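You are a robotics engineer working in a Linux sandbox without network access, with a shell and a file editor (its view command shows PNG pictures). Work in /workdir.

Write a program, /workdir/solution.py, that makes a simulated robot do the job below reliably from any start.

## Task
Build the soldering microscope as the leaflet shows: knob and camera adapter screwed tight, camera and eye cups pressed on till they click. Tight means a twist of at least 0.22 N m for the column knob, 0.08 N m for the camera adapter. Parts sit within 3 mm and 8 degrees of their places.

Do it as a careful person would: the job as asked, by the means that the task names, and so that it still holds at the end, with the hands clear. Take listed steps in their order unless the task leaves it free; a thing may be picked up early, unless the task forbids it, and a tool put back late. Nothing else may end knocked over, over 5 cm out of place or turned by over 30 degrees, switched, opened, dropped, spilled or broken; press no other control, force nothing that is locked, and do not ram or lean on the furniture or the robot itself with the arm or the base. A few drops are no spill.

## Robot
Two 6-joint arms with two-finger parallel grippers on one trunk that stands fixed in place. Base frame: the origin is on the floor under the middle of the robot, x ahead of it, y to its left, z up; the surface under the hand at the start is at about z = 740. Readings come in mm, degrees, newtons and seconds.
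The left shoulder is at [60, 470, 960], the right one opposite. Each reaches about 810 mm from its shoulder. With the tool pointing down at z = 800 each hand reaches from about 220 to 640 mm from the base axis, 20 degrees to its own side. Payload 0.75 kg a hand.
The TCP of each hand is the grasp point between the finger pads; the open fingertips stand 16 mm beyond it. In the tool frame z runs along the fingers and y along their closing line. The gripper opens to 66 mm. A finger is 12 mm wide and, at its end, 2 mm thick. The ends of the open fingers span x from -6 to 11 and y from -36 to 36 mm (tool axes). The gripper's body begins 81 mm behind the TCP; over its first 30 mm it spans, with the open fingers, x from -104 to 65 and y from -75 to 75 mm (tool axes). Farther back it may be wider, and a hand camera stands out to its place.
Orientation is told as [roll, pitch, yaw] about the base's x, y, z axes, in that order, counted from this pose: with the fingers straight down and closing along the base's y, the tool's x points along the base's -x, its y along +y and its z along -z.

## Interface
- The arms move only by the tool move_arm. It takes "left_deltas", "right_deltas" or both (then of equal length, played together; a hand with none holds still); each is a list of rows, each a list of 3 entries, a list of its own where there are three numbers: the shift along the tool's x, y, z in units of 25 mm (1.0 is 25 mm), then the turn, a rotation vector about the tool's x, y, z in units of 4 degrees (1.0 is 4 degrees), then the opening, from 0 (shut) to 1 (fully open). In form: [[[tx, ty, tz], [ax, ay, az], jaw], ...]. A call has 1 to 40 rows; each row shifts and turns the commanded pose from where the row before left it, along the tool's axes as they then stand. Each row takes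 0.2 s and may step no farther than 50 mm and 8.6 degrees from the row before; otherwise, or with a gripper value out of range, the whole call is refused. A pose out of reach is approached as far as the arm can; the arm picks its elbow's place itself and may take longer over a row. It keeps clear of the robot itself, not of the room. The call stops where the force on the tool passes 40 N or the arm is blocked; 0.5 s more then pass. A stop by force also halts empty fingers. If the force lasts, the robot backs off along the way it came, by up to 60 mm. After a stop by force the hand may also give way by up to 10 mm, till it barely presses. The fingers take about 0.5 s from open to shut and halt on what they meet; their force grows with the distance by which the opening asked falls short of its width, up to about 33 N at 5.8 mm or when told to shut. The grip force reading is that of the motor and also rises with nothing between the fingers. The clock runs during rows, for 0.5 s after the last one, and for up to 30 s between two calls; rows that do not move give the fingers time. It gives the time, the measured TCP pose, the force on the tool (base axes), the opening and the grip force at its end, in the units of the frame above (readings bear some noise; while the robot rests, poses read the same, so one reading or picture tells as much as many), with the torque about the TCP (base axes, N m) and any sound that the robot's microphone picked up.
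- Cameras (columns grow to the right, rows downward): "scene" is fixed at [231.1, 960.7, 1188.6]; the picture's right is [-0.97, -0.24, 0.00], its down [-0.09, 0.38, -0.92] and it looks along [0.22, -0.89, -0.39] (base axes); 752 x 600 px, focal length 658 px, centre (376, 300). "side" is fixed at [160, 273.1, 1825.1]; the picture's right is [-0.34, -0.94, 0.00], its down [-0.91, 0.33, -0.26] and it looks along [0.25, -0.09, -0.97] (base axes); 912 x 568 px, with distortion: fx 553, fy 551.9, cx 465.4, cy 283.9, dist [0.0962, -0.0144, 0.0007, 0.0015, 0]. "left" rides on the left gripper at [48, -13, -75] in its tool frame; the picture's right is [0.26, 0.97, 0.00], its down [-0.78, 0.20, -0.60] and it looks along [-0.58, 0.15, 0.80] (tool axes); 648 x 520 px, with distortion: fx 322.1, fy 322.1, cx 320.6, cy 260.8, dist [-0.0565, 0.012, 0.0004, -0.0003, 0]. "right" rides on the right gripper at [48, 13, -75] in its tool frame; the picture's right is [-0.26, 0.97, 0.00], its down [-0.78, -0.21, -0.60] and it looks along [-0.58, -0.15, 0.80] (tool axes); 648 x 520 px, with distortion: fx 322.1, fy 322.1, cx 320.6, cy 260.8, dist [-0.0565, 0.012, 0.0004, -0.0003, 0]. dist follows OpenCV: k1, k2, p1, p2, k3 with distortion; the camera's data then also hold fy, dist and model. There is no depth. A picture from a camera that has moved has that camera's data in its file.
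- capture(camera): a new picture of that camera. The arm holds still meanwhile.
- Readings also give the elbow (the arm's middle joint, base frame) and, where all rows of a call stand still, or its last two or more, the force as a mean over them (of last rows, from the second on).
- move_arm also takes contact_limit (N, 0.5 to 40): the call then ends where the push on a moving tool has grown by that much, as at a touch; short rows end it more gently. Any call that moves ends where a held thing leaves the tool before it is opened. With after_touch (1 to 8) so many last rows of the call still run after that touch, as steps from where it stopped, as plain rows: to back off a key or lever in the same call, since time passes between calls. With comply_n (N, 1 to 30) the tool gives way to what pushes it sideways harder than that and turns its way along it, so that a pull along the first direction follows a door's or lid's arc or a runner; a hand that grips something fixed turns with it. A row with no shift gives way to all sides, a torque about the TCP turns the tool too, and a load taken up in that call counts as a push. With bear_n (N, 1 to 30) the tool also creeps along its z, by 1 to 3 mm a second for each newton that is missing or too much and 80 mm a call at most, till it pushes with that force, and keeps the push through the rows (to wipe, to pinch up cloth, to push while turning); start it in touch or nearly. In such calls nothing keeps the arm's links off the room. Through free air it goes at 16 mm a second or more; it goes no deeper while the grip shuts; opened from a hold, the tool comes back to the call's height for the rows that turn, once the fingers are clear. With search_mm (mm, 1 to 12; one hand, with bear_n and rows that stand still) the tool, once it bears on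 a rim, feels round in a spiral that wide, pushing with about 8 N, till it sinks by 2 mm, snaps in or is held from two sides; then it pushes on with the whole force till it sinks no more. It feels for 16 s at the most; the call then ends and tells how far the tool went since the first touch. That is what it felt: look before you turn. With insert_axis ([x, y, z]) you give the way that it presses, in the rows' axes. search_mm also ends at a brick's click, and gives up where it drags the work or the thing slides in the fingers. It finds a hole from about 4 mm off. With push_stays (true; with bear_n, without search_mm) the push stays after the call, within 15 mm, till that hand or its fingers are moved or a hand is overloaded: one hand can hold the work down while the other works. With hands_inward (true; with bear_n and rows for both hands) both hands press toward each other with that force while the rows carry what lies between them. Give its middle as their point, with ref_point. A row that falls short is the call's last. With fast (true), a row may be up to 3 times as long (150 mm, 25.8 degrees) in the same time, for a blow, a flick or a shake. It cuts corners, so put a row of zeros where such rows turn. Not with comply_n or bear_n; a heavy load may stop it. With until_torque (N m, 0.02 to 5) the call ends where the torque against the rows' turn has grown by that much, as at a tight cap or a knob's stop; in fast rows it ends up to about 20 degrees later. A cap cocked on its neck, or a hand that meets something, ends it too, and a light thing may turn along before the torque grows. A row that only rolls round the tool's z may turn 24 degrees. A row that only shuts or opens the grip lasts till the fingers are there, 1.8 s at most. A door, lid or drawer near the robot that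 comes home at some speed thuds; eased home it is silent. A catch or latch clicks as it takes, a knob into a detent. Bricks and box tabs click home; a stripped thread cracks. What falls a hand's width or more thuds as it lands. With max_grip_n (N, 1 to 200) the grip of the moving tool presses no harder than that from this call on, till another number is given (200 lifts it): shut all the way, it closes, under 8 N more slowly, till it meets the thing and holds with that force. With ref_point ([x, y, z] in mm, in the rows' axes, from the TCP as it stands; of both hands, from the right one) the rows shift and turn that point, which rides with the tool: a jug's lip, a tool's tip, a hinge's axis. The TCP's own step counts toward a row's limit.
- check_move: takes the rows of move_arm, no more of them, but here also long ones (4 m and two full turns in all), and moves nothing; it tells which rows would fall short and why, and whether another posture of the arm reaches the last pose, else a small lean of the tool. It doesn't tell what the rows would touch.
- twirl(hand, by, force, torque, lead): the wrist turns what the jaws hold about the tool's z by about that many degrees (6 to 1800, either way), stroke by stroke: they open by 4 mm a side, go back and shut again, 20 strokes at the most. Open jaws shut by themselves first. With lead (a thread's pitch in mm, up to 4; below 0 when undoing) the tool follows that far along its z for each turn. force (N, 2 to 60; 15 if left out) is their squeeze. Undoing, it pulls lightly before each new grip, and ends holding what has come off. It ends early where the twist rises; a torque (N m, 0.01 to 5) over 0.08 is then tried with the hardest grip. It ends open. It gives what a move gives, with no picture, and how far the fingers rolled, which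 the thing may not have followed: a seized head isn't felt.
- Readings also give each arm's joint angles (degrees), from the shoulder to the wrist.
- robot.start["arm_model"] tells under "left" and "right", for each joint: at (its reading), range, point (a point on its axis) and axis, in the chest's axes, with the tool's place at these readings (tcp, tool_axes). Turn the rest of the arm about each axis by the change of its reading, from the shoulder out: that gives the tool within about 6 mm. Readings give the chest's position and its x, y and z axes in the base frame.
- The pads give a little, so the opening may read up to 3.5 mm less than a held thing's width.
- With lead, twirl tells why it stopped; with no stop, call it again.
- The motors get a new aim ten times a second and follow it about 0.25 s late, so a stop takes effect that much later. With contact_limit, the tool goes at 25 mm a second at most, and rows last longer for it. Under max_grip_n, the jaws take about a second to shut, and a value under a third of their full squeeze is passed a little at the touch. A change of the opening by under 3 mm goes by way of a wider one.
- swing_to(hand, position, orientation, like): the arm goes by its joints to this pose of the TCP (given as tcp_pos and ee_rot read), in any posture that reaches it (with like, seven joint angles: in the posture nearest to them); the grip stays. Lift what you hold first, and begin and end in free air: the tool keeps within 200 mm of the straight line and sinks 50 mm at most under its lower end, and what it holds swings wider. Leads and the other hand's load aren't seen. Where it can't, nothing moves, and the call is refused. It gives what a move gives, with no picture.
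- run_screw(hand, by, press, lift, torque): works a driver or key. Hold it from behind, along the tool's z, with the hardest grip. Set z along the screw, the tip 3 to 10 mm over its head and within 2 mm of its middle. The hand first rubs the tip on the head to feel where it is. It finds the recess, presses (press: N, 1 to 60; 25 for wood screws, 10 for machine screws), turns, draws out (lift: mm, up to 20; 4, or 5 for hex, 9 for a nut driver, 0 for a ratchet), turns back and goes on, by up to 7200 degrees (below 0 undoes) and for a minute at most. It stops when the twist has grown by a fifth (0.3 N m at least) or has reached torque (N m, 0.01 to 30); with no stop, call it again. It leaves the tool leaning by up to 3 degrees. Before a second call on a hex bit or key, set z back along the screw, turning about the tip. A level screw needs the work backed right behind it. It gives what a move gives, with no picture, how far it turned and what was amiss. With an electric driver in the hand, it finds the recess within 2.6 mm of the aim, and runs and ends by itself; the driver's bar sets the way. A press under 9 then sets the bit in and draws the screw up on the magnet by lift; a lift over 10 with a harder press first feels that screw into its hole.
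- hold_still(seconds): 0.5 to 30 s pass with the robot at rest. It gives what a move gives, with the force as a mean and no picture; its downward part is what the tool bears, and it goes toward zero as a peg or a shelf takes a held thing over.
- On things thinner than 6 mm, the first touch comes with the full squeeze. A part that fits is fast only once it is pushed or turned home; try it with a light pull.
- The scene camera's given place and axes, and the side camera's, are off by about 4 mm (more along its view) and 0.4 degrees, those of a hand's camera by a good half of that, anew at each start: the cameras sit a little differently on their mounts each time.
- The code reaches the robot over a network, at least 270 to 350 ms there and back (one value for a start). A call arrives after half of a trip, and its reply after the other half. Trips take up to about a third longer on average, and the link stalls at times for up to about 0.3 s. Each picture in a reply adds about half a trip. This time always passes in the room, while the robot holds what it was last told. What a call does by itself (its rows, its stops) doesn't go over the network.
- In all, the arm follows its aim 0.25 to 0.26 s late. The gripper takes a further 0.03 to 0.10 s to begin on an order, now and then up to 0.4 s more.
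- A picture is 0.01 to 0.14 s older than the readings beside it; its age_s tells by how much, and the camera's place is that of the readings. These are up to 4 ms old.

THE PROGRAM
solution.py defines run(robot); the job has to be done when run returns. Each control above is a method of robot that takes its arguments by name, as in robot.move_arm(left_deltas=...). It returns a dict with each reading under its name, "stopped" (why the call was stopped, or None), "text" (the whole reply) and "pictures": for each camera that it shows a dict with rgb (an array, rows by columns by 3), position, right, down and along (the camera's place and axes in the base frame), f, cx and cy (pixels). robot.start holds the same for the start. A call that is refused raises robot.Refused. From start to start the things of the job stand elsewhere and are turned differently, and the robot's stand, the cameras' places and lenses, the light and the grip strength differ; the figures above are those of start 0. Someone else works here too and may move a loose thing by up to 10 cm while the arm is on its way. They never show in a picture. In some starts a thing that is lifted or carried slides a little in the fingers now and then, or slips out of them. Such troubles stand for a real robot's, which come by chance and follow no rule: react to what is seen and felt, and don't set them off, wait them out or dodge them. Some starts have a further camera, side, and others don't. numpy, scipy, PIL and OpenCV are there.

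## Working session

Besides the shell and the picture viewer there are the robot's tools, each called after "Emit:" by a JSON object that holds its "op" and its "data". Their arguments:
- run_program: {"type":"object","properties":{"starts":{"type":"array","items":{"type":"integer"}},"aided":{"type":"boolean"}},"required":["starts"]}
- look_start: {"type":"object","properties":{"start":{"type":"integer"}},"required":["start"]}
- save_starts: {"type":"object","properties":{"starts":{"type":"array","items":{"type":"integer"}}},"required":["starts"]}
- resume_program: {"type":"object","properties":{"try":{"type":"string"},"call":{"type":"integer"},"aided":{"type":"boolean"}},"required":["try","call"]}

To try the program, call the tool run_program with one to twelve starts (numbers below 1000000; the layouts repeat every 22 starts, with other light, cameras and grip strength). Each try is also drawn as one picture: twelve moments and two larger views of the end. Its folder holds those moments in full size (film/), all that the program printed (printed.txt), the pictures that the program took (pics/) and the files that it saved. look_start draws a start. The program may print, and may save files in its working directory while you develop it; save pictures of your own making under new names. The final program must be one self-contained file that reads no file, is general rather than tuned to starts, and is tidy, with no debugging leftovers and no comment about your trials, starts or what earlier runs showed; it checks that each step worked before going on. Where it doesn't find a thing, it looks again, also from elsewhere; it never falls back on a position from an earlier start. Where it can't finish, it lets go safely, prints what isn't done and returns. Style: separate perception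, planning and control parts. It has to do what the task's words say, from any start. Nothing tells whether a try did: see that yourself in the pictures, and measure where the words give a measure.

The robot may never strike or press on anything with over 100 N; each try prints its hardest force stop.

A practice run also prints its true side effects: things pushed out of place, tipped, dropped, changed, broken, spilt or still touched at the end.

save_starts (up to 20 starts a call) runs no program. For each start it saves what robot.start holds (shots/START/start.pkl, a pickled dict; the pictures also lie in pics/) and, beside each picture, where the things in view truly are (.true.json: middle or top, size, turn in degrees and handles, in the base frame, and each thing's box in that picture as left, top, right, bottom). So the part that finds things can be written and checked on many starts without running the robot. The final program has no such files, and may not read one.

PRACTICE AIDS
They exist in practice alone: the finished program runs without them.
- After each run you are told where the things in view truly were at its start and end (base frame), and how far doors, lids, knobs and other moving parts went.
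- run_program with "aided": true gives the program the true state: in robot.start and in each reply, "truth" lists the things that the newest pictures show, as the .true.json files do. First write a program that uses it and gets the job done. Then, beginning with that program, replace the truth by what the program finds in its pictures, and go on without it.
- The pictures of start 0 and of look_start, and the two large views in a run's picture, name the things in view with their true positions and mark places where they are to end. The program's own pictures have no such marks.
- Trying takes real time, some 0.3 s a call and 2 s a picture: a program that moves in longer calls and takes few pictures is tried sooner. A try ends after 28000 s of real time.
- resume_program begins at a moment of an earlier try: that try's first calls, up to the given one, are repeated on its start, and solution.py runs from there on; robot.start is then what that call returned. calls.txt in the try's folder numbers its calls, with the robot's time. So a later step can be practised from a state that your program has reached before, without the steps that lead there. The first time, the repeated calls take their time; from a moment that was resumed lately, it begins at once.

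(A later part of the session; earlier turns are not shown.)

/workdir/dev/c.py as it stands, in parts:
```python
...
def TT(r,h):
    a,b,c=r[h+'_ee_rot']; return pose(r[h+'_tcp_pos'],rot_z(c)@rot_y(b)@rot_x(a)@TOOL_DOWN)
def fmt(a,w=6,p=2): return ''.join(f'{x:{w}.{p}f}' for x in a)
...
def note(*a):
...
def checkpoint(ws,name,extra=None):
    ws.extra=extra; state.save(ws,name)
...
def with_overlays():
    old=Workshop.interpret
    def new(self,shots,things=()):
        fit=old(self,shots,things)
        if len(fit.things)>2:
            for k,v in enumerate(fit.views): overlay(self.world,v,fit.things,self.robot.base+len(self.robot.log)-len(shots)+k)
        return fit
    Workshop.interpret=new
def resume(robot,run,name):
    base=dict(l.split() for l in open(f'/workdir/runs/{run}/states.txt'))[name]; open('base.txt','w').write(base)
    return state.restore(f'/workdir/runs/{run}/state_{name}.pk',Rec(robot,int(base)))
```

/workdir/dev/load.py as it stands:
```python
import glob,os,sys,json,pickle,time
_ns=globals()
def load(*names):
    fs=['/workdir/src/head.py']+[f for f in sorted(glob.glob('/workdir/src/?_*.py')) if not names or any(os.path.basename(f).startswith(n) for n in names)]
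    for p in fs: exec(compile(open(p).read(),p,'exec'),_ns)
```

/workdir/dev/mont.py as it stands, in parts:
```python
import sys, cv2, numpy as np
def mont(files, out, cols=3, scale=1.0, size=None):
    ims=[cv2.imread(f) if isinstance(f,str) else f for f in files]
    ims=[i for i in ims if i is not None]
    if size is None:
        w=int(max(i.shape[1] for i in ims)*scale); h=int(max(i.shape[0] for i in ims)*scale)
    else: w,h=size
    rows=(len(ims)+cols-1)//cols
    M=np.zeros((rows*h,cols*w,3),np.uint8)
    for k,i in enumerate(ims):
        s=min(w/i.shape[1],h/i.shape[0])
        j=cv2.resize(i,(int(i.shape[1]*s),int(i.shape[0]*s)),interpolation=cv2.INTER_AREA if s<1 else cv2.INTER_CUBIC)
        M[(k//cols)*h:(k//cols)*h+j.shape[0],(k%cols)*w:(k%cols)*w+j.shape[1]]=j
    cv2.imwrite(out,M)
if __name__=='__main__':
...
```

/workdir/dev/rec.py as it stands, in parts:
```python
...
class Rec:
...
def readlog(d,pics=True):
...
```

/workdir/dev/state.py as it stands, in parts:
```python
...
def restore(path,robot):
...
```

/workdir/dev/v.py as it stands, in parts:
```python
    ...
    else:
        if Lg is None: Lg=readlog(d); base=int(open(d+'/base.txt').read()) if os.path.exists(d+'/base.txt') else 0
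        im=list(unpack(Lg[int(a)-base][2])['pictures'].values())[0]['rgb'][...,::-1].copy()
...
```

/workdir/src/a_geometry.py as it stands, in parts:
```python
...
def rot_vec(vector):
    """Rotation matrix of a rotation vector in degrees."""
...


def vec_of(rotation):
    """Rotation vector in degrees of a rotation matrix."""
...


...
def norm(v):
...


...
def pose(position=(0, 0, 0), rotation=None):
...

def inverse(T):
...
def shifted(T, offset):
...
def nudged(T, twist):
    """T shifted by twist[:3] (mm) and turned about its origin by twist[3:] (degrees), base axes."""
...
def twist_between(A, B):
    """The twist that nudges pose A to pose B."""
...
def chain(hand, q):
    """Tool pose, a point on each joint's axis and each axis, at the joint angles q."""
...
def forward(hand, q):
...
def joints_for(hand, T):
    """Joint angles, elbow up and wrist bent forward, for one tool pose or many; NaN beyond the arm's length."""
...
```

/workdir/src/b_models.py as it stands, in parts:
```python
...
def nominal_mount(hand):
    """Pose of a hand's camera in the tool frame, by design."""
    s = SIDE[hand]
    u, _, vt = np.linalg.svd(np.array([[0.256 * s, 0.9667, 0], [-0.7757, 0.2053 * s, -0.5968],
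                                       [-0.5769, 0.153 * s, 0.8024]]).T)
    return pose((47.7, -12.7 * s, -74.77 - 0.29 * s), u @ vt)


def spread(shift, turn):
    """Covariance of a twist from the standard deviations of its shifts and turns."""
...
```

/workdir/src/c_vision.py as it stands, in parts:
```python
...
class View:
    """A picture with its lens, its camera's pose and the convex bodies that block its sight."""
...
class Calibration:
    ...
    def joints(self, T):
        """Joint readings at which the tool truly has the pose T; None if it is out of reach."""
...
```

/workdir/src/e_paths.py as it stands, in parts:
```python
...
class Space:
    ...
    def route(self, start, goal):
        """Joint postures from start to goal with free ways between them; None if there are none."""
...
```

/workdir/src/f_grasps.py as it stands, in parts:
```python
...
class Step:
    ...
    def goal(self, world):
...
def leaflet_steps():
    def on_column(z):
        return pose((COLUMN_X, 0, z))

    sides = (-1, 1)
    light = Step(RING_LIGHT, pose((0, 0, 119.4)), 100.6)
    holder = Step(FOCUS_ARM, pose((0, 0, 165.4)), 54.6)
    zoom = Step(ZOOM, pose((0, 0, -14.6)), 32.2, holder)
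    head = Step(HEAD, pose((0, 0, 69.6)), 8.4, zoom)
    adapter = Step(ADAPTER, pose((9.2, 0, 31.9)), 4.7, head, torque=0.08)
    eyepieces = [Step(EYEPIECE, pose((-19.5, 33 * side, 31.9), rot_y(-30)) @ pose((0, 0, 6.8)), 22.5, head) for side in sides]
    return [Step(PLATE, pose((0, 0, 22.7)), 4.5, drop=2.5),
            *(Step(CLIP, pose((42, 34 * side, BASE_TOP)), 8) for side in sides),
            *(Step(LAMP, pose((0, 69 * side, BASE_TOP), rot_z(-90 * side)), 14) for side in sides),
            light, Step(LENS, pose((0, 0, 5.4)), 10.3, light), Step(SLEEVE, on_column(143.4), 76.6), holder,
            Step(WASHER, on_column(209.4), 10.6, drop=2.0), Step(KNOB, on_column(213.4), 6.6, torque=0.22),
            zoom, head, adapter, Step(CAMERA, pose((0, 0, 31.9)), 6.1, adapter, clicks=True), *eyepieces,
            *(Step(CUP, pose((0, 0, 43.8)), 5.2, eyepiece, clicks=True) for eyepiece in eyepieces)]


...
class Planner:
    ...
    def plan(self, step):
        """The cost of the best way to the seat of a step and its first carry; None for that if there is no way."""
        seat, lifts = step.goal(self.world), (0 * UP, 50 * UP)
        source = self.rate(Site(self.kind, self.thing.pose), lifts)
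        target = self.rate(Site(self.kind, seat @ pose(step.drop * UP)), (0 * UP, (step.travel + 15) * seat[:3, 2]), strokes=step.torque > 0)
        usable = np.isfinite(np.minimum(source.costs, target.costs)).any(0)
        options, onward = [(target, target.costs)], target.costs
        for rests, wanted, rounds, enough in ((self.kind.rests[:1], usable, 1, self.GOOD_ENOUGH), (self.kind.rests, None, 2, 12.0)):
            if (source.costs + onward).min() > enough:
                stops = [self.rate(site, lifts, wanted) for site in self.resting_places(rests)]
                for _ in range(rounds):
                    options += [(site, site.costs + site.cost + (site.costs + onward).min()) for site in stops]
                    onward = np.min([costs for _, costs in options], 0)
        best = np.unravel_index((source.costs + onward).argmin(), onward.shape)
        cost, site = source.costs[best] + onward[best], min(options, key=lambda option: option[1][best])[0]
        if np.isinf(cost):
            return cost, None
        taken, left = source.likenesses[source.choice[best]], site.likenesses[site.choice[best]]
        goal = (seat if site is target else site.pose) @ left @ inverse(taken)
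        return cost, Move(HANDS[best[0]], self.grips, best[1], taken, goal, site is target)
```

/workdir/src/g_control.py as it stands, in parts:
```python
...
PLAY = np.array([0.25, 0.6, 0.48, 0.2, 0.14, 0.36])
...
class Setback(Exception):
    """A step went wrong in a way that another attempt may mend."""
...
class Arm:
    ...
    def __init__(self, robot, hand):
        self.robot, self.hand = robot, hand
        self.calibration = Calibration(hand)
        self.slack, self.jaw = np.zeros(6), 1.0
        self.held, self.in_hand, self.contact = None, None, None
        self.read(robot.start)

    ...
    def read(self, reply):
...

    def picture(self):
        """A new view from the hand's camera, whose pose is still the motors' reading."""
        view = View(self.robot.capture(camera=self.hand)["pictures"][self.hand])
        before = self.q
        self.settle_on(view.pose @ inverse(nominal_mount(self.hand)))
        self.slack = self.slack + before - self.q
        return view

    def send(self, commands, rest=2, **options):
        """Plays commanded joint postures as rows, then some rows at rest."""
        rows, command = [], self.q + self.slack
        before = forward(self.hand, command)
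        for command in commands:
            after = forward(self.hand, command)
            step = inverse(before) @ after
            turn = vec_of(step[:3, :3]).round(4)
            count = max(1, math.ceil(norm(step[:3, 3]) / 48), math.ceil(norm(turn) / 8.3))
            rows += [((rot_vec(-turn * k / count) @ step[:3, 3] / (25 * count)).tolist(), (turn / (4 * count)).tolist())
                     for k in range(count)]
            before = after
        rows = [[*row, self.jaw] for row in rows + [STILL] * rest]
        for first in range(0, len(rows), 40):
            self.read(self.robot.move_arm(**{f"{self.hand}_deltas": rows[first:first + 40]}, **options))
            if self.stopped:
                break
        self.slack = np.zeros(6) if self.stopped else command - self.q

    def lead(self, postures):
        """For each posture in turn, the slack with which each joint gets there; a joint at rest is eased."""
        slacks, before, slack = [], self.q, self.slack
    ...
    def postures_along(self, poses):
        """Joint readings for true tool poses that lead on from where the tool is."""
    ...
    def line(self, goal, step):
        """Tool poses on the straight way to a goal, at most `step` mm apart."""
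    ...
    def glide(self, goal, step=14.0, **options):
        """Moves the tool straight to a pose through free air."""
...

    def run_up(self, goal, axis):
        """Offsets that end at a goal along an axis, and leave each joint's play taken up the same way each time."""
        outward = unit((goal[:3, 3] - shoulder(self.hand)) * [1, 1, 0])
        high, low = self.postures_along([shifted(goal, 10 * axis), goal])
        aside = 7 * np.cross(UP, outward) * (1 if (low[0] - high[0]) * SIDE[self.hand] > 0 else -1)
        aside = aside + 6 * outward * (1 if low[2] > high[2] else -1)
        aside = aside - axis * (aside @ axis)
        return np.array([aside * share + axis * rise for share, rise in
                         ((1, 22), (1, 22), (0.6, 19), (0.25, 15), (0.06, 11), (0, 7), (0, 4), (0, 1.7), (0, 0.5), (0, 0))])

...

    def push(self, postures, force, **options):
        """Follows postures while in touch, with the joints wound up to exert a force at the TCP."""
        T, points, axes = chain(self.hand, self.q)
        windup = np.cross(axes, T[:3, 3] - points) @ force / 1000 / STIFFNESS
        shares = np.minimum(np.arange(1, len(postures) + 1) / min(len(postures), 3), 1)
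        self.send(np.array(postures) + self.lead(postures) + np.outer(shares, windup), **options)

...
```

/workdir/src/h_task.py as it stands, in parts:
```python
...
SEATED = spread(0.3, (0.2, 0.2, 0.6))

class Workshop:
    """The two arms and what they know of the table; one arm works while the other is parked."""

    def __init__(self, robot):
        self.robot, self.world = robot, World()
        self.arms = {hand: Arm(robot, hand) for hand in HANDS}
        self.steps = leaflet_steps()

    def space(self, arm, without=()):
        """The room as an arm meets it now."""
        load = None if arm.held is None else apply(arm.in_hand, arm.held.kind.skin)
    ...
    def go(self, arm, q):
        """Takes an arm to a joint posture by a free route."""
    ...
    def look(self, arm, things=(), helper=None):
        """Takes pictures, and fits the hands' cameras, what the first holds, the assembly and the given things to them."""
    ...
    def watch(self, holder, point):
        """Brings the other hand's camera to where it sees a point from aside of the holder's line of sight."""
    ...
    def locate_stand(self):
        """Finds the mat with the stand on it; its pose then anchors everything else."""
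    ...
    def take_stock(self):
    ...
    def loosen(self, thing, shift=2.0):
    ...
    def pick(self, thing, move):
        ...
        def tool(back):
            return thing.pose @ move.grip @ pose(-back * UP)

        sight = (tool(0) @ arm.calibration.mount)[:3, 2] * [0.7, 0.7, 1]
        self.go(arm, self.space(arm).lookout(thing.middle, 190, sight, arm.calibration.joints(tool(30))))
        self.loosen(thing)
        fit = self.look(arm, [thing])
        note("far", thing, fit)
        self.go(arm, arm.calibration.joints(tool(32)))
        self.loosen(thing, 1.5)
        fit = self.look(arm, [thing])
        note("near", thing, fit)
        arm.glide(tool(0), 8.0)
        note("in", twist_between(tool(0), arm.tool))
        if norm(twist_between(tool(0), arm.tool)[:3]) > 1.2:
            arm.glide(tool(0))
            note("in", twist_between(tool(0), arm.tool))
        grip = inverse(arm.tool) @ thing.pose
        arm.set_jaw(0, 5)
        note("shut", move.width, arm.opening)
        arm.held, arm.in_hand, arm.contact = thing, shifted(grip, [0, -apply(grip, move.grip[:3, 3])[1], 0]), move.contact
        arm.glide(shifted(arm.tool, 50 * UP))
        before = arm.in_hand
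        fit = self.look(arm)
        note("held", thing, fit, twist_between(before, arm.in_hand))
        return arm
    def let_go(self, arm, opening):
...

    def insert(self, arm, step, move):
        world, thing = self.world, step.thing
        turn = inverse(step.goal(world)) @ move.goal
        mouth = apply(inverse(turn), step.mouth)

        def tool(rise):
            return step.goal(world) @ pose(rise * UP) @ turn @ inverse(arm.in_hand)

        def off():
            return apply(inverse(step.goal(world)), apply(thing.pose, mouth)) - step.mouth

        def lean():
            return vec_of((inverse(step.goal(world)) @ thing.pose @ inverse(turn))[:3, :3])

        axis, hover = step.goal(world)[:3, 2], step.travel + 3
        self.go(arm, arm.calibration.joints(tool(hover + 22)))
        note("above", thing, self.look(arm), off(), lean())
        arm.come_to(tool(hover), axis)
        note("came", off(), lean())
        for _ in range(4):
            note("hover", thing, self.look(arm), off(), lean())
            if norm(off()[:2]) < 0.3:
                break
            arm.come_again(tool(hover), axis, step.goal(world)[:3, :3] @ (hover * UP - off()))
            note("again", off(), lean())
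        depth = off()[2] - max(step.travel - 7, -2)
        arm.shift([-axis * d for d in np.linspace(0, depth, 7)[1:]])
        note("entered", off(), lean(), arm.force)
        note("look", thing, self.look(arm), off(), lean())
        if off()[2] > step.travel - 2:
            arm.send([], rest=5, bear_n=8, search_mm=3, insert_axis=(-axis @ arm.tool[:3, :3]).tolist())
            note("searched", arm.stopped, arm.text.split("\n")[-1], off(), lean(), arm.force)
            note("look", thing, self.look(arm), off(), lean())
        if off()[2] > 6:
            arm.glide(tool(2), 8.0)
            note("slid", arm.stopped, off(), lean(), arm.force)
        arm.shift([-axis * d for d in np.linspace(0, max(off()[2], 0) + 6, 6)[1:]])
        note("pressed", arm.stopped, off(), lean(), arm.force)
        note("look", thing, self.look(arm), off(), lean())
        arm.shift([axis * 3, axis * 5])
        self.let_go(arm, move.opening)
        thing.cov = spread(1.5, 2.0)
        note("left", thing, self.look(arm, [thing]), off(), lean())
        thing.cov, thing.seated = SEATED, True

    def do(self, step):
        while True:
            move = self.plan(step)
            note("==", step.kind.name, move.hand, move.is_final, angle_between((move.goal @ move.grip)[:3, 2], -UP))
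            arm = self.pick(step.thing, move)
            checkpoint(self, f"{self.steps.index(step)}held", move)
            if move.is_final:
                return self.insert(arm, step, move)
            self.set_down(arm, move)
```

```bash
cd /workdir/dev; cat > m1.py <<'E'
from c import *
def rowsum(T,rows):
    for t,a,j in rows: T=T@pose(np.array(t)*25,rot_vec(np.array(a)*4))
    return T
def fulllog(d):
    d='/workdir/runs/'+d if d[0]!='/' else d
    Lg=readlog(d)
    for e in Lg: e[2]['pictures']={}
    if os.path.exists(d+'/base.txt'):
        t=open(d+'/base.txt').read().split(); Lg=fulllog(t[1] if len(t)>1 else '017_start34')[:int(t[0])+1]+Lg[1:]
    return Lg
def trace(d,h,a=0,b=-1,show=True,Lg=None):
    Lg=Lg or fulllog(d); C=TT(Lg[0][2],h); out=[]; q0=joints_for(h,C)
    for i,(n,k,r) in enumerate(Lg):
        if n=='move_arm' and h+'_deltas' in k:
            C=rowsum(C,k[h+'_deltas'])
            if r['stopped']: C=TT(r,h)
            q=joints_for(h,TT(r,h)); qc=joints_for(h,C); out.append((i,q,qc,r,q-q0))
            if a<=i<=b and show: print(i,len(k[h+'_deltas']),'q',fmt(q,7,1),' dq',fmt(q-q0,6,1),' slack',fmt(qc-q),' F',fmt(r[h+'_wrist_force'],5,0),r['stopped'] or '')
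            q0=q
    return out
if __name__=='__main__': trace(sys.argv[1],sys.argv[2],int(sys.argv[3]),int(sys.argv[4]))
E
sed -i "s/open('base.txt','w').write(base)/open('base.txt','w').write(base+' '+run)/" c.py; sed -i "s/int(open(d+'\/base.txt').read())/int(open(d+'\/base.txt').read().split()[0])/" v.py; python m1.py 018_start34 right 30 80
```

```text
31 21 q    65.8    5.3   99.5  -19.1   65.8    1.4  dq   88.6  13.1  14.8 -20.2 -26.1   1.9  slack   0.30  0.60  0.17  0.07 -0.19  0.04  F     1   -0    2 
33 13 q    60.1    5.8  101.4   -9.0   54.9  -63.9  dq   -5.7   0.5   1.8  10.0 -10.9 -65.3  slack  -0.53  0.41  0.21  0.55 -0.28 -0.76  F     1    1    2 
35 16 q    63.3   14.3   98.4    0.0   66.9   10.9  dq    3.2   8.6  -2.9   9.1  11.9  74.7  slack   0.26  0.46 -0.32  0.37 -0.03  0.49  F    -1   -5    1 
37 9 q    41.5    9.9  108.1   12.6   44.8   -2.3  dq  -21.7  -4.4   9.7  12.6 -22.1 -13.1  slack  -0.27 -0.73  0.31 -0.33 -0.32 -0.09  F     5    5   -1 
39 9 q    32.3   28.4   75.5    9.0   58.0    2.6  dq   -9.3  18.5 -32.5  -3.6  13.2   4.8  slack  -0.25  0.34 -0.59 -0.24  0.03  0.42  F    -6   -4   -1 
41 10 q    37.0   21.6   86.8  -17.5   60.4   -2.0  dq    4.8  -6.8  11.3 -26.6   2.4  -4.6  slack   0.43 -0.94  0.29 -0.58 -0.33 -0.07  F     4    3   -1 
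43 11 q    27.5    7.2  107.0    9.2   58.6  -52.8  dq   -9.5 -14.4  20.1  26.7  -1.8 -50.8  slack  -0.26 -0.75  0.47 -0.27 -0.28 -0.06  F     5    5    0 
45 12 q    59.2    5.5  112.1   -6.6   70.9   -0.3  dq   31.7  -1.8   5.1 -15.8  12.3  52.5  slack   0.27 -0.32  0.20  0.20  0.20  0.17  F     3    5   -0 
47 8 q    44.1   -8.9  129.1   -4.9   68.3    1.5  dq  -15.0 -14.3  17.1   1.7  -2.6   1.8  slack  -0.46 -0.16  0.23 -0.05 -0.01  0.18  F     4    3   -0 
49 10 q    20.0    5.0  108.4    0.4   67.1  -31.5  dq  -24.2  13.9 -20.8   5.3  -1.2 -32.9  slack  -0.29  0.45 -0.43 -0.49 -0.25 -0.02  F    -4   -1    0 
51 9 q    26.6   14.2   98.1  -19.1   56.8    1.1  dq    6.7   9.2 -10.3 -19.5 -10.3  32.6  slack   0.34  0.37 -0.36 -0.68 -0.39  0.32  F    -5   -3   -0 
53 9 q    -0.1   14.5   93.2    1.0   62.5  -31.8  dq  -26.8   0.3  -4.9  20.1   5.6 -32.9  slack  -0.31  0.00 -0.36 -0.71 -0.32 -0.16  F    -6    1   -1 
55 12 q     4.0    0.5  114.3   -0.3   65.1   22.7  dq    4.1 -14.0  21.1  -1.3   2.6  54.4  slack   0.33 -0.54  0.01 -0.87  0.27  0.69  F     4   -0    1 
57 9 q     3.9  -15.1  134.8    0.6   69.8    1.2  dq   -0.0 -15.7  20.5   0.9   4.7 -21.5  slack   0.20 -0.14  0.02 -0.75  0.35  0.01  F     5    0   -0 
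59 11 q    13.4   21.0  100.8    7.0   66.6   32.1  dq    9.5  36.1 -34.1   6.4  -3.2  30.9  slack   0.26  0.35 -0.58 -0.47 -0.22  0.62  F    -6   -1    1 
61 17 q    -6.2   27.9  119.7   57.2   50.6   42.3  dq  -19.6   6.9  18.9  50.2 -16.0  10.2  slack  -0.70  0.07  0.14 -1.24 -0.54  0.58  F     0    0    2 
63 9 q    -3.5   31.8  118.9   60.6   46.9   40.6  dq    2.7   3.9  -0.7   3.5  -3.8  -1.7  slack   0.03  0.00 -0.20 -0.95 -0.87  0.06  F    -3   -1    2 
64 5 q    -3.0   31.3  120.0   61.1   46.1   40.0  dq    0.5  -0.5   1.1   0.5  -0.8  -0.6  slack  -0.11 -0.84  0.27 -1.01 -0.32  0.12  F     4   -1   -3 
65 5 q    -3.0   31.3  120.0   61.1   46.1   40.1  dq    0.0  -0.1   0.0  -0.0   0.0   0.1  slack  -0.15 -0.79  0.26 -0.99 -0.33  0.06  F     5   -0    0 
66 9 q    -2.9   23.1  120.2   54.9   50.7   49.1  dq    0.0  -8.2   0.2  -6.2   4.6   9.0  slack  -0.13 -0.96 -0.45 -0.96 -0.27  0.58  F     1    0   -5 
68 23 q    36.6   43.2   43.8   31.8   70.3  121.5  dq   39.5  20.1 -76.4 -23.1  19.6  72.4  slack   0.27 -0.31  0.49  0.33 -0.74 -0.19  F   -10   -8   -4 
73 14 q    36.4   42.4   50.0   35.0   65.1  117.8  dq   -0.2  -0.8   6.2   3.2  -5.2  -3.7  slack   0.12 -0.99  0.55  0.34 -0.22 -0.64  F     4    4    1 
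76 14 q    36.3   43.2   49.9   34.9   65.1  117.8  dq   -0.1   0.8  -0.2  -0.0   0.1   0.0  slack   0.13 -1.64  0.43  0.33 -0.11 -0.61  F    11    7    0 
77 14 q    36.3   43.1   49.8   34.9   65.3  117.8  dq    0.0  -0.1  -0.1  -0.0   0.2  -0.0  slack   0.09 -1.67  0.68  0.37 -0.32 -0.70  F    10    8   -0 
78 14 q    36.3   42.9   50.2   35.1   65.0  117.7  dq   -0.0  -0.2   0.4   0.1  -0.3  -0.2  slack   0.05 -1.44  0.19  0.27  0.06 -0.55  F    10    8   -1 
79 14 q    36.3   42.9   50.2   35.0   65.1  117.7  dq   -0.0  -0.1  -0.0  -0.0   0.1   0.1  slack   0.05 -1.44  0.31  0.31 -0.05 -0.63  F    10    7   -1 
80 14 q    36.2   43.1   49.8   35.0   65.3  117.8  dq   -0.1   0.2  -0.4  -0.0   0.2   0.1  slack   0.09 -1.40  0.25  0.27 -0.09 -0.64  F     7    4   -1 
```

```bash
cd /workdir/dev; cat > x4.py <<'E'
from m1 import *
Lg=fulllog('018_start34'); h='right'
tr={e[0]:e for e in trace('',h,Lg=Lg,show=False)}
for a,b in ((66,68),(68,73),(73,76)):
    C=forward(h,tr[a][2]); print('from',a,fmt(tr[a][1],8),' reading',fmt(np.delete(Lg[a][2]['right_joint angles'],2),8))
    for k,row in enumerate(Lg[b][1]['right_deltas']):
        C=rowsum(C,[row]); 
        if k>len(Lg[b][1]['right_deltas'])-15: print('   ',fmt(joints_for(h,C),8),fmt(C[:3,3],8,1))
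    print('  got',fmt(tr[b][1],8),fmt(Lg[b][2]['right_tcp_pos'],8,1),' reading',fmt(np.delete(Lg[b][2]['right_joint angles'],2),8))
E
python x4.py
```

```text
from 66    -2.94   23.09  120.18   54.93   50.68   49.12  reading    -3.00   23.20  120.10   54.90   50.70   49.00
       20.36   27.66   82.75   41.14   61.29   91.67    505.0  -181.9   936.1
       22.75   28.10   79.02   39.85   62.40   95.95    504.3  -160.7   951.0
       25.12   28.53   75.35   38.58   63.49  100.17    501.9  -139.7   965.9
       27.47   28.96   71.70   37.32   64.57  104.35    497.8  -119.2   981.1
       29.80   29.38   68.08   36.08   65.65  108.51    492.3   -99.0   996.5
       32.11   29.80   64.51   34.84   66.71  112.62    485.2   -79.5  1011.9
       34.40   30.21   60.96   33.61   67.76  116.71    476.8   -60.6  1027.5
       36.17   31.82   56.86   32.64   68.64  119.89    473.3   -43.5  1035.3
       36.47   36.85   51.14   32.41   69.06  120.54    486.8   -30.2  1019.7
       36.68   40.38   47.14   32.24   69.35  120.99    495.2   -21.5  1007.8
       36.79   42.14   45.14   32.16   69.49  121.22    499.2   -17.3  1001.6
       36.83   42.89   44.29   32.12   69.55  121.32    500.8   -15.5   998.8
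       36.83   42.89   44.29   32.12   69.55  121.32    500.8   -15.5   998.8
       36.83   42.89   44.29   32.12   69.55  121.32    500.8   -15.5   998.8
  got    36.57   43.21   43.80   31.80   70.29  121.51    502.4   -18.5   997.2  reading    36.60   43.30   43.80   31.90   70.30  121.40
from 68    36.57   43.21   43.80   31.80   70.29  121.51  reading    36.60   43.30   43.80   31.90   70.30  121.40
       35.98   43.35   42.96   33.31   69.94  120.35    507.2   -18.1  1004.2
       35.62   43.87   41.53   33.93   70.46  120.47    510.3   -18.1  1008.5
       35.49   44.07   40.98   34.17   70.67  121.05    511.5   -18.1  1010.1
       35.59   43.83   41.17   34.08   70.61  120.91    510.5   -17.8  1011.4
       36.24   41.79   44.50   34.36   69.01  119.69    502.2   -15.5  1014.2
       36.46   40.91   46.86   34.59   67.65  119.01    499.1   -15.2  1010.1
       36.58   40.47   48.43   34.80   66.65  118.45    497.4   -15.1  1006.0
       36.62   40.35   49.41   34.99   65.91  117.97    497.0   -15.0  1002.0
       36.52   40.62   49.94   35.12   65.45  117.63    497.9   -15.6   996.4
       36.53   41.62   50.29   35.22   65.12  117.39    498.4   -15.2   983.7
       36.53   41.64   50.50   35.28   64.93  117.25    498.4   -15.2   982.5
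       36.53   41.39   50.59   35.30   64.85  117.19    498.3   -15.3   984.6
       36.53   41.39   50.59   35.30   64.85  117.19    498.3   -15.3   984.6
       36.53   41.39   50.59   35.30   64.85  117.19    498.3   -15.3   984.6
  got    36.41   42.38   50.05   34.96   65.07  117.83    500.7   -16.1   976.6  reading    36.40   42.40   50.10   35.00   65.00  117.70
from 73    36.41   42.38   50.05   34.96   65.07  117.83  reading    36.40   42.40   50.10   35.00   65.00  117.70
       36.53   41.29   48.87   34.83   66.35  118.34    498.2   -15.4   994.6
       36.53   41.28   47.18   34.41   67.75  119.40    498.1   -15.5  1003.6
       35.84   43.92   41.70   34.06   70.49  120.50    508.1   -16.3  1007.0
       35.84   43.92   41.70   34.06   70.49  120.50    508.1   -16.3  1007.0
       36.08   42.85   44.24   34.27   69.13  119.83    504.4   -16.1  1004.0
       36.30   41.99   46.58   34.52   67.79  119.12    501.2   -15.9   999.9
       36.42   41.56   48.13   34.75   66.80  118.54    499.5   -15.7   995.9
       36.46   41.45   49.09   34.95   66.08  118.04    499.0   -15.7   991.9
       36.46   41.48   49.61   35.09   65.63  117.70    499.1   -15.6   988.9
       36.46   41.50   50.00   35.20   65.29  117.43    499.1   -15.6   986.6
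       36.46   41.52   50.20   35.26   65.11  117.29    499.1   -15.6   985.4
       36.46   41.53   50.29   35.28   65.04  117.24    499.1   -15.6   984.9
       36.46   41.53   50.29   35.28   65.04  117.24    499.1   -15.6   984.9
       36.46   41.53   50.29   35.28   65.04  117.24    499.1   -15.6   984.9
  got    36.33   43.17   49.86   34.95   65.15  117.85    501.7   -16.4   969.2  reading    36.30   43.30   49.70   35.00   65.20  117.90
```

```bash
cd /workdir; python - <<'E'
p='src/g_control.py'; s=open(p).read()
a=s.index("    def picture(self):"); b=s.index("    def send(self")
s=s[:a]+'''    def picture(self):
        """A new view from the hand's camera, whose pose is still the motors' reading."""
        return View(self.robot.capture(camera=self.hand)["pictures"][self.hand])

'''+s[b:]
s=s.replace('''            self.read(self.robot.move_arm(**{f"{self.hand}_deltas": rows[first:first + 40]}, **options))
''','''            reply, resting = self.robot.move_arm(**{f"{self.hand}_deltas": rows[first:first + 40]}, **options), self.partner.q
            self.read(reply)
            self.partner.read(reply)
            self.partner.slack = self.partner.slack + resting - self.partner.q
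''')
s=s.replace("self.held, self.in_hand, self.contact = None, None, None","self.held, self.in_hand, self.contact, self.partner = None, None, None, None")
s=s.replace('''        self.slack = np.zeros(6) if self.stopped else command - self.q
''','''        self.slack = np.zeros(6) if self.stopped else command - self.q
        if self.held is not None and "left the tool" in (self.stopped or ""):
            raise Setback(f"the {self.held.kind.name} slipped from the fingers")
''')
a=s.index("    def run_up(self"); b=s.index("    def push(self")
s=s[:a]+s[b:]
s+='''

class RunUp:
    """A repeatable way to bring an arm to poses along an axis, which learns by how much the arm misses them.

    Each joint comes from the same side every time, and from far enough to take up its play.
    """

    PROFILE = np.array([(1, 1), (1, 1), (0.85, 0.55), (0.68, 0.15), (0.5, 0), (0.32, 0), (0.16, 0), (0.05, 0), (0, 0)])

    def __init__(self, arm, goal, axis, rise=15.0):
        low, high = arm.postures_along([goal, shifted(goal, rise * axis)])
        T, points, axes = chain(arm.hand, low)
        self.arm, self.way, self.bias = arm, high - low, np.zeros(6)
        self.side = np.sign(self.way + 0.5 * PLAY * np.clip(np.cross(axes, T[:3, 3] - points) @ axis / 100, -1, 1))
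        travel = np.maximum(self.side * self.way, 0)
        self.offsets = self.side * (self.PROFILE @ [travel, np.maximum(PLAY - travel, 0)] - PLAY)
        self.offsets[0] += 2 * self.side * PLAY

    def to(self, goal, **options):
        arm = self.arm
        end = arm.postures_along([goal])[0]
        back = float(np.clip((end + self.way - arm.q) @ self.way / (self.way @ self.way), 0, 1))
        lift = [arm.q + self.side * PLAY * lead + self.way * back * share for lead, share in ((0.6, 0.25), (1, 0.65))]
        arm.send(np.r_[lift, end + self.offsets] + self.bias, **options)

    def learn(self, goal, gain, free=None):
        """Takes in how far the arm is from a goal, or only how far it is off the line along `free`."""
        miss = twist_between(self.arm.tool, goal)
        if free is not None:
            miss = np.r_[miss[:3] - free * (miss[:3] @ free), 0, 0, 0]
        here, there = self.arm.postures_along([self.arm.tool, nudged(self.arm.tool, miss)])
        self.bias += gain * (there - here)
'''
open(p,'w').write(s)

p='src/h_task.py'; s=open(p).read()
s=s.replace('''        self.steps = leaflet_steps()
''','''        self.steps = leaflet_steps()
        for hand, arm in self.arms.items():
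            arm.partner = self.arms[OTHER[hand]]
''')
a=s.index("        self.go(arm, arm.calibration.joints(tool(32)))"); b=s.index("        grip = inverse(arm.tool) @ thing.pose")
s=s[:a]+'''        self.go(arm, arm.calibration.joints(tool(45)))
        run_up = RunUp(arm, tool(10), -tool(0)[:3, 2])
        run_up.to(tool(28))
        note("first", twist_between(tool(28), arm.tool))
        run_up.learn(tool(28), 0.9)
        self.loosen(thing, 1.5)
        fit = self.look(arm, [thing])
        note("near", thing, fit)
        for _ in range(3):
            run_up.to(tool(0))
            note("in", twist_between(tool(0), arm.tool))
            if norm(twist_between(tool(0), arm.tool)[:3]) < 1.6:
                break
            run_up.learn(tool(0), 0.7)
'''+s[b:]
a=s.index("    def insert(self"); b=s.index("    def do(self")
s=s[:a]+'''    def insert(self, arm, step, move):
        mating, thing = Mating(self.world, arm, step, move), step.thing
        self.go(arm, arm.calibration.joints(mating.tool(30)))
        mating.n("above", thing, self.look(arm))
        helper = self.watch(arm, mating.gate[:3, 3])
        run_up = RunUp(arm, mating.tool(0), mating.axis)
        for height, gain in ((15, 0.9), (4, 0.7)):
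            run_up.to(mating.tool(height))
            mating.n("hover")
            run_up.learn(mating.tool(height), gain)
            mating.n("look", thing, self.look(arm, (), helper))
        checkpoint(self, f"{self.steps.index(step)}hover", move)
        depth, random = 5.0, np.random.default_rng(0)
        for attempt in range(12):
            aside = random.normal(size=2) * 0.06 * attempt
            run_up.to(mating.tool(-depth, aside))
            mating.n("try", aside)
            if mating.offset[2] < -min(2.2, 0.7 * step.travel):
                break
            run_up.learn(mating.tool(0, aside), 0.6, mating.axis)
            if attempt % 3 == 1:
                mating.n("look", thing, self.look(arm, (), helper))
        else:
            raise Setback(f"the {thing.kind.name} does not go in")
        mating.n("in", thing, self.look(arm, (), helper))
        checkpoint(self, f"{self.steps.index(step)}in", move)
        if step.torque or step.clicks:
            raise Setback("todo")
        if mating.height > 4:
            arm.glide(mating.tool(1 - step.travel), 7.0)
            mating.n("slid")
        for _ in range(3):
            arm.push(arm.postures_along(arm.line(mating.tool(-step.travel - 1.5), 3.0)), -3 * mating.axis)
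            mating.n("pressed")
            if mating.height < 1:
                break
        mating.n("look", thing, self.look(arm, (), helper))
        self.let_go(arm, move.opening)
        thing.cov = spread(1.5, 2.0)
        mating.n("left", thing, self.look(arm, [thing], helper))
        thing.cov, thing.seated = SEATED, True

'''+s[b:]
s=s.replace('''class Workshop:''','''class Mating:
    """A held part on its way to its seat; its places are those of its mouth, in a frame at the mate's entrance."""

    def __init__(self, world, arm, step, move):
        self.world, self.arm, self.step = world, arm, step
        self.mouth = inverse(move.goal) @ step.goal(world) @ pose(step.mouth)

    @property
    def gate(self):
        return self.step.goal(self.world) @ pose(self.step.mouth + self.step.travel * UP)

    @property
    def axis(self):
        return self.gate[:3, 2]

    @property
    def state(self):
        return inverse(self.gate) @ self.step.thing.pose @ self.mouth

    @property
    def offset(self):
        return self.state[:3, 3]

    @property
    def height(self):
        """How far the part is from its seat."""
        return self.offset[2] + self.step.travel

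    def tool(self, height, aside=(0, 0)):
        """The tool's pose with the mouth at some height over the entrance."""
        return self.gate @ pose((*aside, height)) @ inverse(self.arm.in_hand @ self.mouth)

    def n(self, *a):
        note(*a, self.offset, f"h {self.height:.1f}", vec_of(self.state[:3, :3]), "F", self.arm.force, self.arm.stopped or "", *[l for l in self.arm.text.split("\\n") if "sound" in l or "hear" in l])


class Workshop:''')
open(p,'w').write(s)
p='src/f_grasps.py'; s=open(p).read()
s=s.replace("pose((0, 0, 119.4)), 100.6)","pose((0, 0, 119.4)), 92.8)").replace("pose((0, 0, 165.4)), 54.6)","pose((0, 0, 165.4)), 46.8)").replace("on_column(143.4), 76.6)","on_column(143.4), 68.8)").replace("on_column(209.4), 10.6,","on_column(209.4), 2.8,")
s=s.replace("(step.travel + 15) * seat","(step.travel + 25) * seat")
open(p,'w').write(s)
p='src/b_models.py'; s=open(p).read()
s=s.replace("-74.77 - 0.29 * s","-75.0")
open(p,'w').write(s)
E
cat > solution.py <<'E'
import sys; sys.path.insert(0,'/workdir/dev')
from c import *
with_overlays()
def run(robot):
    w=Workshop(Rec(robot)); w.locate_stand(); w.take_stock(); checkpoint(w,'stock')
    for i,step in enumerate(w.steps):
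        try: w.do(step); checkpoint(w,f'{i}done')
        except Setback as e: note('SETBACK',e); break
E
```

```text
(no output)
```

Emit:
{"op": "run_program", "data": {"starts": [34,35,9,7]}}

```text
start 34: the program ran to its end; ended at 348 s after 131 calls; force stops 0; side effects: ms clip0 is still touched; picture: runs/019_start34/film.png
truly, at the start (base frame, mm): blue stage plate middle [314.0, 388.0, 753.0], turned 153.0 degrees; stage clip middle [550.0, 459.0, 748.0], turned 115.0 degrees; stage clip middle [594.0, 201.0, 748.0], turned 2.0 degrees; yellow spot lamp middle [269.0, -87.0, 782.0], turned 56.0 degrees; yellow spot lamp middle [381.0, -167.0, 782.0], turned 157.0 degrees; ring light middle [460.0, 205.0, 761.0], turned -90.0 degrees; red guard lens middle [347.0, -377.0, 758.0], turned -58.0 degrees; brass spacer sleeve middle [423.0, -354.0, 760.0], turned 120.0 degrees; focus arm middle [463.0, 325.0, 771.0], turned -90.0 degrees; black column washer middle [272.0, -272.0, 758.0], turned -90.0 degrees; zoom body middle [308.0, -171.0, 788.0], turned 165.0 degrees; prism head middle [518.0, -331.0, 781.0], turned -89.0 degrees; eyepiece middle [417.0, -298.0, 773.0], turned 92.0 degrees; eyepiece middle [277.0, 44.0, 773.0], turned 59.0 degrees; column knob middle [314.0, -479.0, 752.0], turned -97.0 degrees; camera adapter middle [447.0, -448.0, 756.0], turned -178.0 degrees
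truly, at the end (base frame, mm): blue stage plate middle [403.0, -10.0, 767.0], turned -90.0 degrees; stage clip middle [428.0, 28.0, 813.0], turned -90.0 degrees; stage clip middle [426.0, -44.0, 775.0], turned -90.0 degrees; yellow spot lamp middle [269.0, -88.0, 782.0], turned 56.0 degrees; yellow spot lamp middle [381.0, -167.0, 782.0], turned 157.0 degrees; ring light middle [460.0, 205.0, 761.0], turned -90.0 degrees; red guard lens middle [347.0, -377.0, 758.0], turned -58.0 degrees; brass spacer sleeve middle [423.0, -354.0, 760.0], turned 120.0 degrees; focus arm middle [463.0, 325.0, 771.0], turned -90.0 degrees; black column washer middle [272.0, -272.0, 758.0], turned -90.0 degrees; zoom body middle [308.0, -171.0, 788.0], turned 165.0 degrees; prism head middle [518.0, -331.0, 781.0], turned -89.0 degrees; eyepiece middle [417.0, -298.0, 773.0], turned 92.0 degrees; eyepiece middle [277.0, 44.0, 773.0], turned 59.0 degrees; column knob middle [314.0, -479.0, 752.0], turned -97.0 degrees; camera adapter middle [447.0, -448.0, 756.0], turned -178.0 degrees

start 35: the program ran to its end; ended at 312 s after 119 calls; force stops 0; side effects: ms clip1 is still touched; picture: runs/019_start35/film.png
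truly, at the start (base frame, mm): blue stage plate middle [328.0, 231.0, 753.0], turned -63.0 degrees; stage clip middle [386.0, 118.0, 757.0], turned -75.0 degrees; stage clip middle [274.0, 4.0, 748.0], turned 161.0 degrees; yellow spot lamp middle [411.0, 32.0, 782.0], turned 166.0 degrees; yellow spot lamp middle [320.0, -199.0, 782.0], turned -65.0 degrees; ring light middle [510.0, 105.0, 761.0], turned -90.0 degrees; red guard lens middle [717.0, -356.0, 750.0], turned 169.0 degrees; brass spacer sleeve middle [280.0, -471.0, 757.0], turned 122.0 degrees; focus arm middle [457.0, 277.0, 771.0], turned -162.0 degrees; black column washer middle [322.0, -372.0, 758.0], turned -90.0 degrees; zoom body middle [401.0, -296.0, 788.0], turned -134.0 degrees; prism head middle [571.0, -502.0, 781.0], turned -2.0 degrees; eyepiece middle [643.0, -286.0, 764.0], turned 95.0 degrees; eyepiece middle [293.0, -568.0, 764.0], turned 4.0 degrees; column knob middle [576.0, -301.0, 761.0], turned -109.0 degrees; camera adapter middle [493.0, -366.0, 768.0], turned 2.0 degrees
truly, at the end (base frame, mm): blue stage plate middle [453.0, -111.0, 767.0], turned -90.0 degrees; stage clip middle [386.0, 118.0, 757.0], turned -75.0 degrees; stage clip middle [474.0, -146.0, 818.0], turned -85.0 degrees; yellow spot lamp middle [411.0, 32.0, 782.0], turned 166.0 degrees; yellow spot lamp middle [320.0, -199.0, 782.0], turned -65.0 degrees; ring light middle [510.0, 105.0, 761.0], turned -90.0 degrees; red guard lens middle [717.0, -356.0, 750.0], turned 169.0 degrees; brass spacer sleeve middle [280.0, -471.0, 757.0], turned 122.0 degrees; focus arm middle [457.0, 277.0, 771.0], turned -162.0 degrees; black column washer middle [322.0, -372.0, 758.0], turned -90.0 degrees; zoom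 body middle [401.0, -296.0, 788.0], turned -134.0 degrees; prism head middle [571.0, -502.0, 781.0], turned -2.0 degrees; eyepiece middle [643.0, -286.0, 764.0], turned 95.0 degrees; eyepiece middle [293.0, -568.0, 764.0], turned 4.0 degrees; column knob middle [576.0, -301.0, 761.0], turned -109.0 degrees; camera adapter middle [493.0, -366.0, 768.0], turned 2.0 degrees

start 9: the program ran to its end; ended at 355 s after 131 calls; force stops 0; side effects: ms clip0 is still touched; picture: runs/019_start9/film.png
truly, at the start (base frame, mm): blue stage plate middle [326.0, 212.0, 753.0], turned 4.0 degrees; stage clip middle [264.0, 284.0, 748.0], turned -28.0 degrees; stage clip middle [350.0, 125.0, 757.0], turned 161.0 degrees; yellow spot lamp middle [398.0, 308.0, 782.0], turned 99.0 degrees; yellow spot lamp middle [494.0, 109.0, 782.0], turned -42.0 degrees; ring light middle [510.0, 205.0, 761.0], turned -90.0 degrees; red guard lens middle [559.0, -418.0, 756.0], turned -107.0 degrees; brass spacer sleeve middle [460.0, -354.0, 760.0], turned 106.0 degrees; focus arm middle [588.0, 420.0, 769.0], turned 176.0 degrees; black column washer middle [322.0, -272.0, 758.0], turned -90.0 degrees; zoom body middle [598.0, -149.0, 788.0], turned -90.0 degrees; prism head middle [558.0, -276.0, 781.0], turned -124.0 degrees; eyepiece middle [381.0, -318.0, 773.0], turned 83.0 degrees; eyepiece middle [277.0, 51.0, 764.0], turned -50.0 degrees; column knob middle [309.0, -204.0, 761.0], turned 42.0 degrees; camera adapter middle [402.0, -494.0, 759.0], turned -167.0 degrees
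truly, at the end (base frame, mm): blue stage plate middle [454.0, -11.0, 767.0], turned 90.0 degrees; stage clip middle [268.0, 279.0, 802.0], turned -27.0 degrees; stage clip middle [476.0, -44.0, 775.0], turned -91.0 degrees; yellow spot lamp middle [398.0, 308.0, 782.0], turned 99.0 degrees; yellow spot lamp middle [494.0, 109.0, 782.0], turned -42.0 degrees; ring light middle [510.0, 205.0, 761.0], turned -90.0 degrees; red guard lens middle [559.0, -419.0, 756.0], turned -107.0 degrees; brass spacer sleeve middle [460.0, -354.0, 760.0], turned 106.0 degrees; focus arm middle [588.0, 420.0, 768.0], turned 176.0 degrees; black column washer middle [322.0, -272.0, 758.0], turned -90.0 degrees; zoom body middle [598.0, -149.0, 788.0], turned -90.0 degrees; prism head middle [558.0, -276.0, 781.0], turned -124.0 degrees; eyepiece middle [381.0, -318.0, 773.0], turned 83.0 degrees; eyepiece middle [277.0, 51.0, 764.0], turned -50.0 degrees; column knob middle [309.0, -204.0, 761.0], turned 42.0 degrees; camera adapter middle [402.0, -494.0, 759.0], turned -167.0 degrees

start 7: the program ran to its end; ended at 273 s after 102 calls; force stops 0; side effects: ms clip0 is still touched; ms clip0 does not stay where it was left; picture: runs/019_start7/film.png
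truly, at the start (base frame, mm): blue stage plate middle [321.0, 376.0, 753.0], turned 12.0 degrees; stage clip middle [340.0, 297.0, 757.0], turned 29.0 degrees; stage clip middle [463.0, -96.0, 757.0], turned 60.0 degrees; yellow spot lamp middle [527.0, 169.0, 782.0], turned -10.0 degrees; yellow spot lamp middle [354.0, 158.0, 782.0], turned -21.0 degrees; ring light middle [510.0, 255.0, 761.0], turned -90.0 degrees; red guard lens middle [294.0, -20.0, 758.0], turned 125.0 degrees; brass spacer sleeve middle [596.0, -272.0, 760.0], turned -123.0 degrees; focus arm middle [459.0, 459.0, 769.0], turned 16.0 degrees; black column washer middle [322.0, -222.0, 758.0], turned -90.0 degrees; zoom body middle [565.0, -110.0, 788.0], turned -90.0 degrees; prism head middle [353.0, -424.0, 772.0], turned -127.0 degrees; eyepiece middle [278.0, 127.0, 764.0], turned 170.0 degrees; eyepiece middle [383.0, -246.0, 773.0], turned 139.0 degrees; column knob middle [472.0, -268.0, 761.0], turned -97.0 degrees; camera adapter middle [589.0, -206.0, 768.0], turned -142.0 degrees
truly, at the end (base frame, mm): blue stage plate middle [453.0, 39.0, 767.0], turned 90.0 degrees; stage clip middle [476.0, 7.0, 812.0], turned -90.0 degrees; stage clip middle [463.0, -96.0, 757.0], turned 60.0 degrees; yellow spot lamp middle [527.0, 169.0, 782.0], turned -10.0 degrees; yellow spot lamp middle [354.0, 158.0, 782.0], turned -21.0 degrees; ring light middle [510.0, 255.0, 761.0], turned -90.0 degrees; red guard lens middle [294.0, -20.0, 758.0], turned 126.0 degrees; brass spacer sleeve middle [596.0, -272.0, 760.0], turned -122.0 degrees; focus arm middle [459.0, 459.0, 769.0], turned 16.0 degrees; black column washer middle [322.0, -222.0, 758.0], turned -90.0 degrees; zoom body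 middle [565.0, -110.0, 788.0], turned -90.0 degrees; prism head middle [353.0, -424.0, 772.0], turned -127.0 degrees; eyepiece middle [278.0, 127.0, 764.0], turned 170.0 degrees; eyepiece middle [383.0, -246.0, 773.0], turned 139.0 degrees; column knob middle [472.0, -268.0, 761.0], turned -97.0 degrees; camera adapter middle [589.0, -206.0, 768.0], turned -141.0 degrees
```

```bash
cd /workdir; cat runs/019_start34/notes.txt; for s in 35 9 7; do echo; tail -n 6 runs/019_start$s/notes.txt; done
```

```text
58 == stage plate left True 20.0
61 far [106/130 bg 90/116]
63 first (-1.1 1.6 -0.3 0.3 0.4 -0.4)
64 near [163/190 bg 29/30]
65 in (-0.1 0.6 1.2 -0.0 -0.1 0.3)
66 shut 56 55.1
68 held [170/190 bg 26/32] (-0.1 -0.2 -0.6 -0.7 -0.6 0.0)
70 above [177/190 bg 251/255] (1.1 6.7 22.0) h 26.5 (1.0 -0.8 0.5) F (-5.2 7.2 1.1) 
72 hover (-0.8 -0.1 14.9) h 19.4 (-0.3 0.0 -0.3) F (-0.1 -0.5 0.8) 
74 look [170/191 bg 224/239 | 137/161 bg 219/273] (-1.2 0.1 14.8) h 19.3 (-0.3 0.0 -0.3) F (-0.1 -0.5 0.8) 
75 hover (0.7 -0.2 4.4) h 8.9 (0.1 -0.1 -0.1) F (1.0 -1.3 2.1) 
77 look [168/191 bg 205/224 | 144/155 bg 222/272] (0.6 -0.2 4.1) h 8.6 (0.1 0.0 -0.1) F (1.0 -1.3 2.1) 
78 try (0.0 -0.0) (-0.4 -0.5 -4.4) h 0.1 (-0.1 0.1 0.1) F (0.7 -0.5 4.1) 
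80 in [183/190 bg 201/221 | 100/105 bg 222/273] (-0.3 -0.5 -4.1) h 0.4 (-0.2 0.1 0.2) F (0.7 -0.5 4.1) 
81 pressed (0.3 -0.2 -3.8) h 0.7 (-0.0 0.2 -0.4) F (-5.4 6.8 6.8) 
83 look [184/191 bg 181/205 | 102/105 bg 225/274] (0.2 -0.4 -4.2) h 0.3 (0.2 0.0 -0.3) F (-5.4 6.8 6.8) 
88 left [185/186 bg 259/260 | 137/140 bg 236/277] (0.1 -0.4 -4.3) h 0.2 (-0.0 -0.1 -0.3) F (5.5 -5.8 -3.3) 
88 == stage clip left True 30.0
91 far [75/88 bg 12/12]
93 first (1.3 -0.5 1.2 -0.1 -0.3 -0.3)
94 near [106/152 bg 6/10]
95 in (0.4 -0.2 -0.1 -0.0 -0.1 0.1)
96 shut 16 15.1
98 held [165/197 bg 21/22] (0.1 0.5 -0.9 -1.4 -1.0 -0.5)
100 above [155/208 bg 310/315] (2.0 3.3 32.3) h 40.3 (1.6 -0.5 -0.2) F (-5.0 7.5 0.5) 
102 hover (-0.1 0.9 14.6) h 22.6 (0.2 -0.3 -0.1) F (-0.9 0.4 2.2) 
104 look [159/198 bg 298/316 | 57/77 bg 383/427] (-0.4 0.6 13.9) h 21.9 (1.5 1.3 -1.6) F (-0.9 0.4 2.2) 
105 hover (1.1 0.1 4.3) h 12.3 (-0.3 0.0 0.1) F (1.0 -1.8 2.3) 
107 look [154/196 bg 304/323 | 55/78 bg 395/434] (1.1 -0.4 4.0) h 12.0 (-3.4 -0.2 0.5) F (1.0 -1.8 2.3) 
108 try (0.0 -0.0) (0.2 0.5 -6.5) h 1.5 (-0.0 -0.1 0.2) F (-0.6 2.0 3.2) 
110 in [160/195 bg 322/350 | 43/78 bg 364/414] (0.1 0.2 -6.8) h 1.2 (0.5 0.2 -0.3) F (-0.6 2.0 3.2) 
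111 pressed (0.7 -0.3 -9.2) h -1.2 (-0.2 -0.4 0.2) F (1.0 -1.3 10.9) 
113 look [133/185 bg 321/350 | 37/67 bg 358/402] (0.5 -0.4 -8.7) h -0.7 (1.4 0.5 -0.6) F (1.0 -1.3 10.9) 
118 left [102/145 bg 341/374 | 59/90 bg 392/436] (0.2 -0.5 -8.6) h -0.6 (0.9 0.6 -0.5) F (3.2 -3.8 -3.1) 
118 == stage clip left True 30.0
121 far [46/62 bg 14/27]
123 first (-1.5 0.1 -0.8 0.2 0.6 0.1)
124 near [80/97 bg 34/37]
125 in (-1.0 -0.4 -0.8 -0.1 0.0 -0.1)
126 shut 16 14.6
128 held [59/63 bg 45/55] (-1.3 0.2 1.3 -2.3 -0.7 -1.1)
131 above [66/68 bg 269/294] (1.5 4.2 26.0) h 34.0 (0.9 3.0 -0.1) F (-5.0 7.2 1.0) 
131 SETBACK the right arm finds no free way

113 in (1.2 2.0 1.5 0.3 -0.1 0.2)
114 in (0.8 -0.5 0.2 -0.2 0.0 -0.0)
115 shut 16 14.8
117 held [46/55 bg 53/55] (-0.5 0.1 4.1 -0.8 5.4 5.1)
119 above [53/61 bg 287/301] (-4.7 1.0 23.8) h 31.8 (-1.0 1.5 3.8) F (5.7 5.0 -2.4) 
119 SETBACK the left arm finds no free way

126 first (1.6 -3.4 2.2 -0.6 -0.6 0.4)
127 near [64/80 bg 41/41]
128 in (-0.6 -0.8 -0.2 -0.1 -0.1 -0.1)
129 shut 16 14.8
131 held [51/64 bg 40/44] (-2.3 0.6 1.5 -3.6 -0.5 -1.3)
131 SETBACK the left arm finds no free way

96 near [91/112 bg 32/33]
97 in (0.2 0.8 0.0 -0.2 -0.3 -0.2)
98 shut 16 15.0
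100 held [87/104 bg 43/47] (-1.6 0.9 1.3 -3.7 0.7 -2.5)
102 above [96/107 bg 314/322] (-0.9 1.2 27.3) h 35.3 (-1.8 0.2 0.0) F (0.9 -1.3 1.2) 
102 SETBACK the right arm finds no free way
```

```bash
cd /workdir/dev; cat > x5.py <<'E'
from c import *
for run,name in (('019_start34','2held'),('019_start35','1held'),('019_start7','1held'),('019_start9','2held')):
    w=state.restore(f'/workdir/runs/{run}/state_{name}.pk',None); move=w.extra; arm=w.arms[move.hand]; step=w.steps[int(name[0])]
    m=Mating(w.world,arm,step,move); q=arm.calibration.joints(m.tool(30)); sp=w.space(arm)
    print(run,arm.hand,fmt(q,7,1),'gaps',sp.gap(arm.q),sp.gap(q),sp.route(arm.q,q) is not None)
    arm.q=q; arm.held.pose=arm.tool@arm.in_hand
    def go(a,q):
        sp=w.space(a); print('  helper',q,sp.gap(a.q),None if q is None else (sp.gap(q),sp.route(a.q,q) is not None))
    w.go=go; t=time.time(); w.watch(arm,m.gate[:3,3]); print('  ',time.time()-t)
E
python x5.py
```

```text
019_start34 left    60.6   53.1   55.2  -35.9   69.0  -96.9 gaps 40.0 24.46024328012927 True
  helper None 40.0 None
   0.3112943172454834
019_start35 right    42.4   41.7   71.3  -15.1   62.0 -103.9 gaps 32.88000649312482 16.838180569718027 True
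  helper None 40.0 None
   0.31083035469055176
019_start7 left    55.0   56.4   51.1  -36.6   62.5  -99.4 gaps 32.286563695408546 30.00449654524103 True
  helper None 40.0 None
   0.3016824722290039Traceback (most recent call last):
  File "/workdir/dev/x5.py", line 5, in <module>
    print(run,arm.hand,fmt(q,7,1),'gaps',sp.gap(arm.q),sp.gap(q),sp.route(arm.q,q) is not None)
                       ~~~^^^^^^^
  File "/workdir/dev/c.py", line 10, in fmt
    def fmt(a,w=6,p=2): return ''.join(f'{x:{w}.{p}f}' for x in a)
                                                                ^
TypeError: 'NoneType' object is not iterable
```

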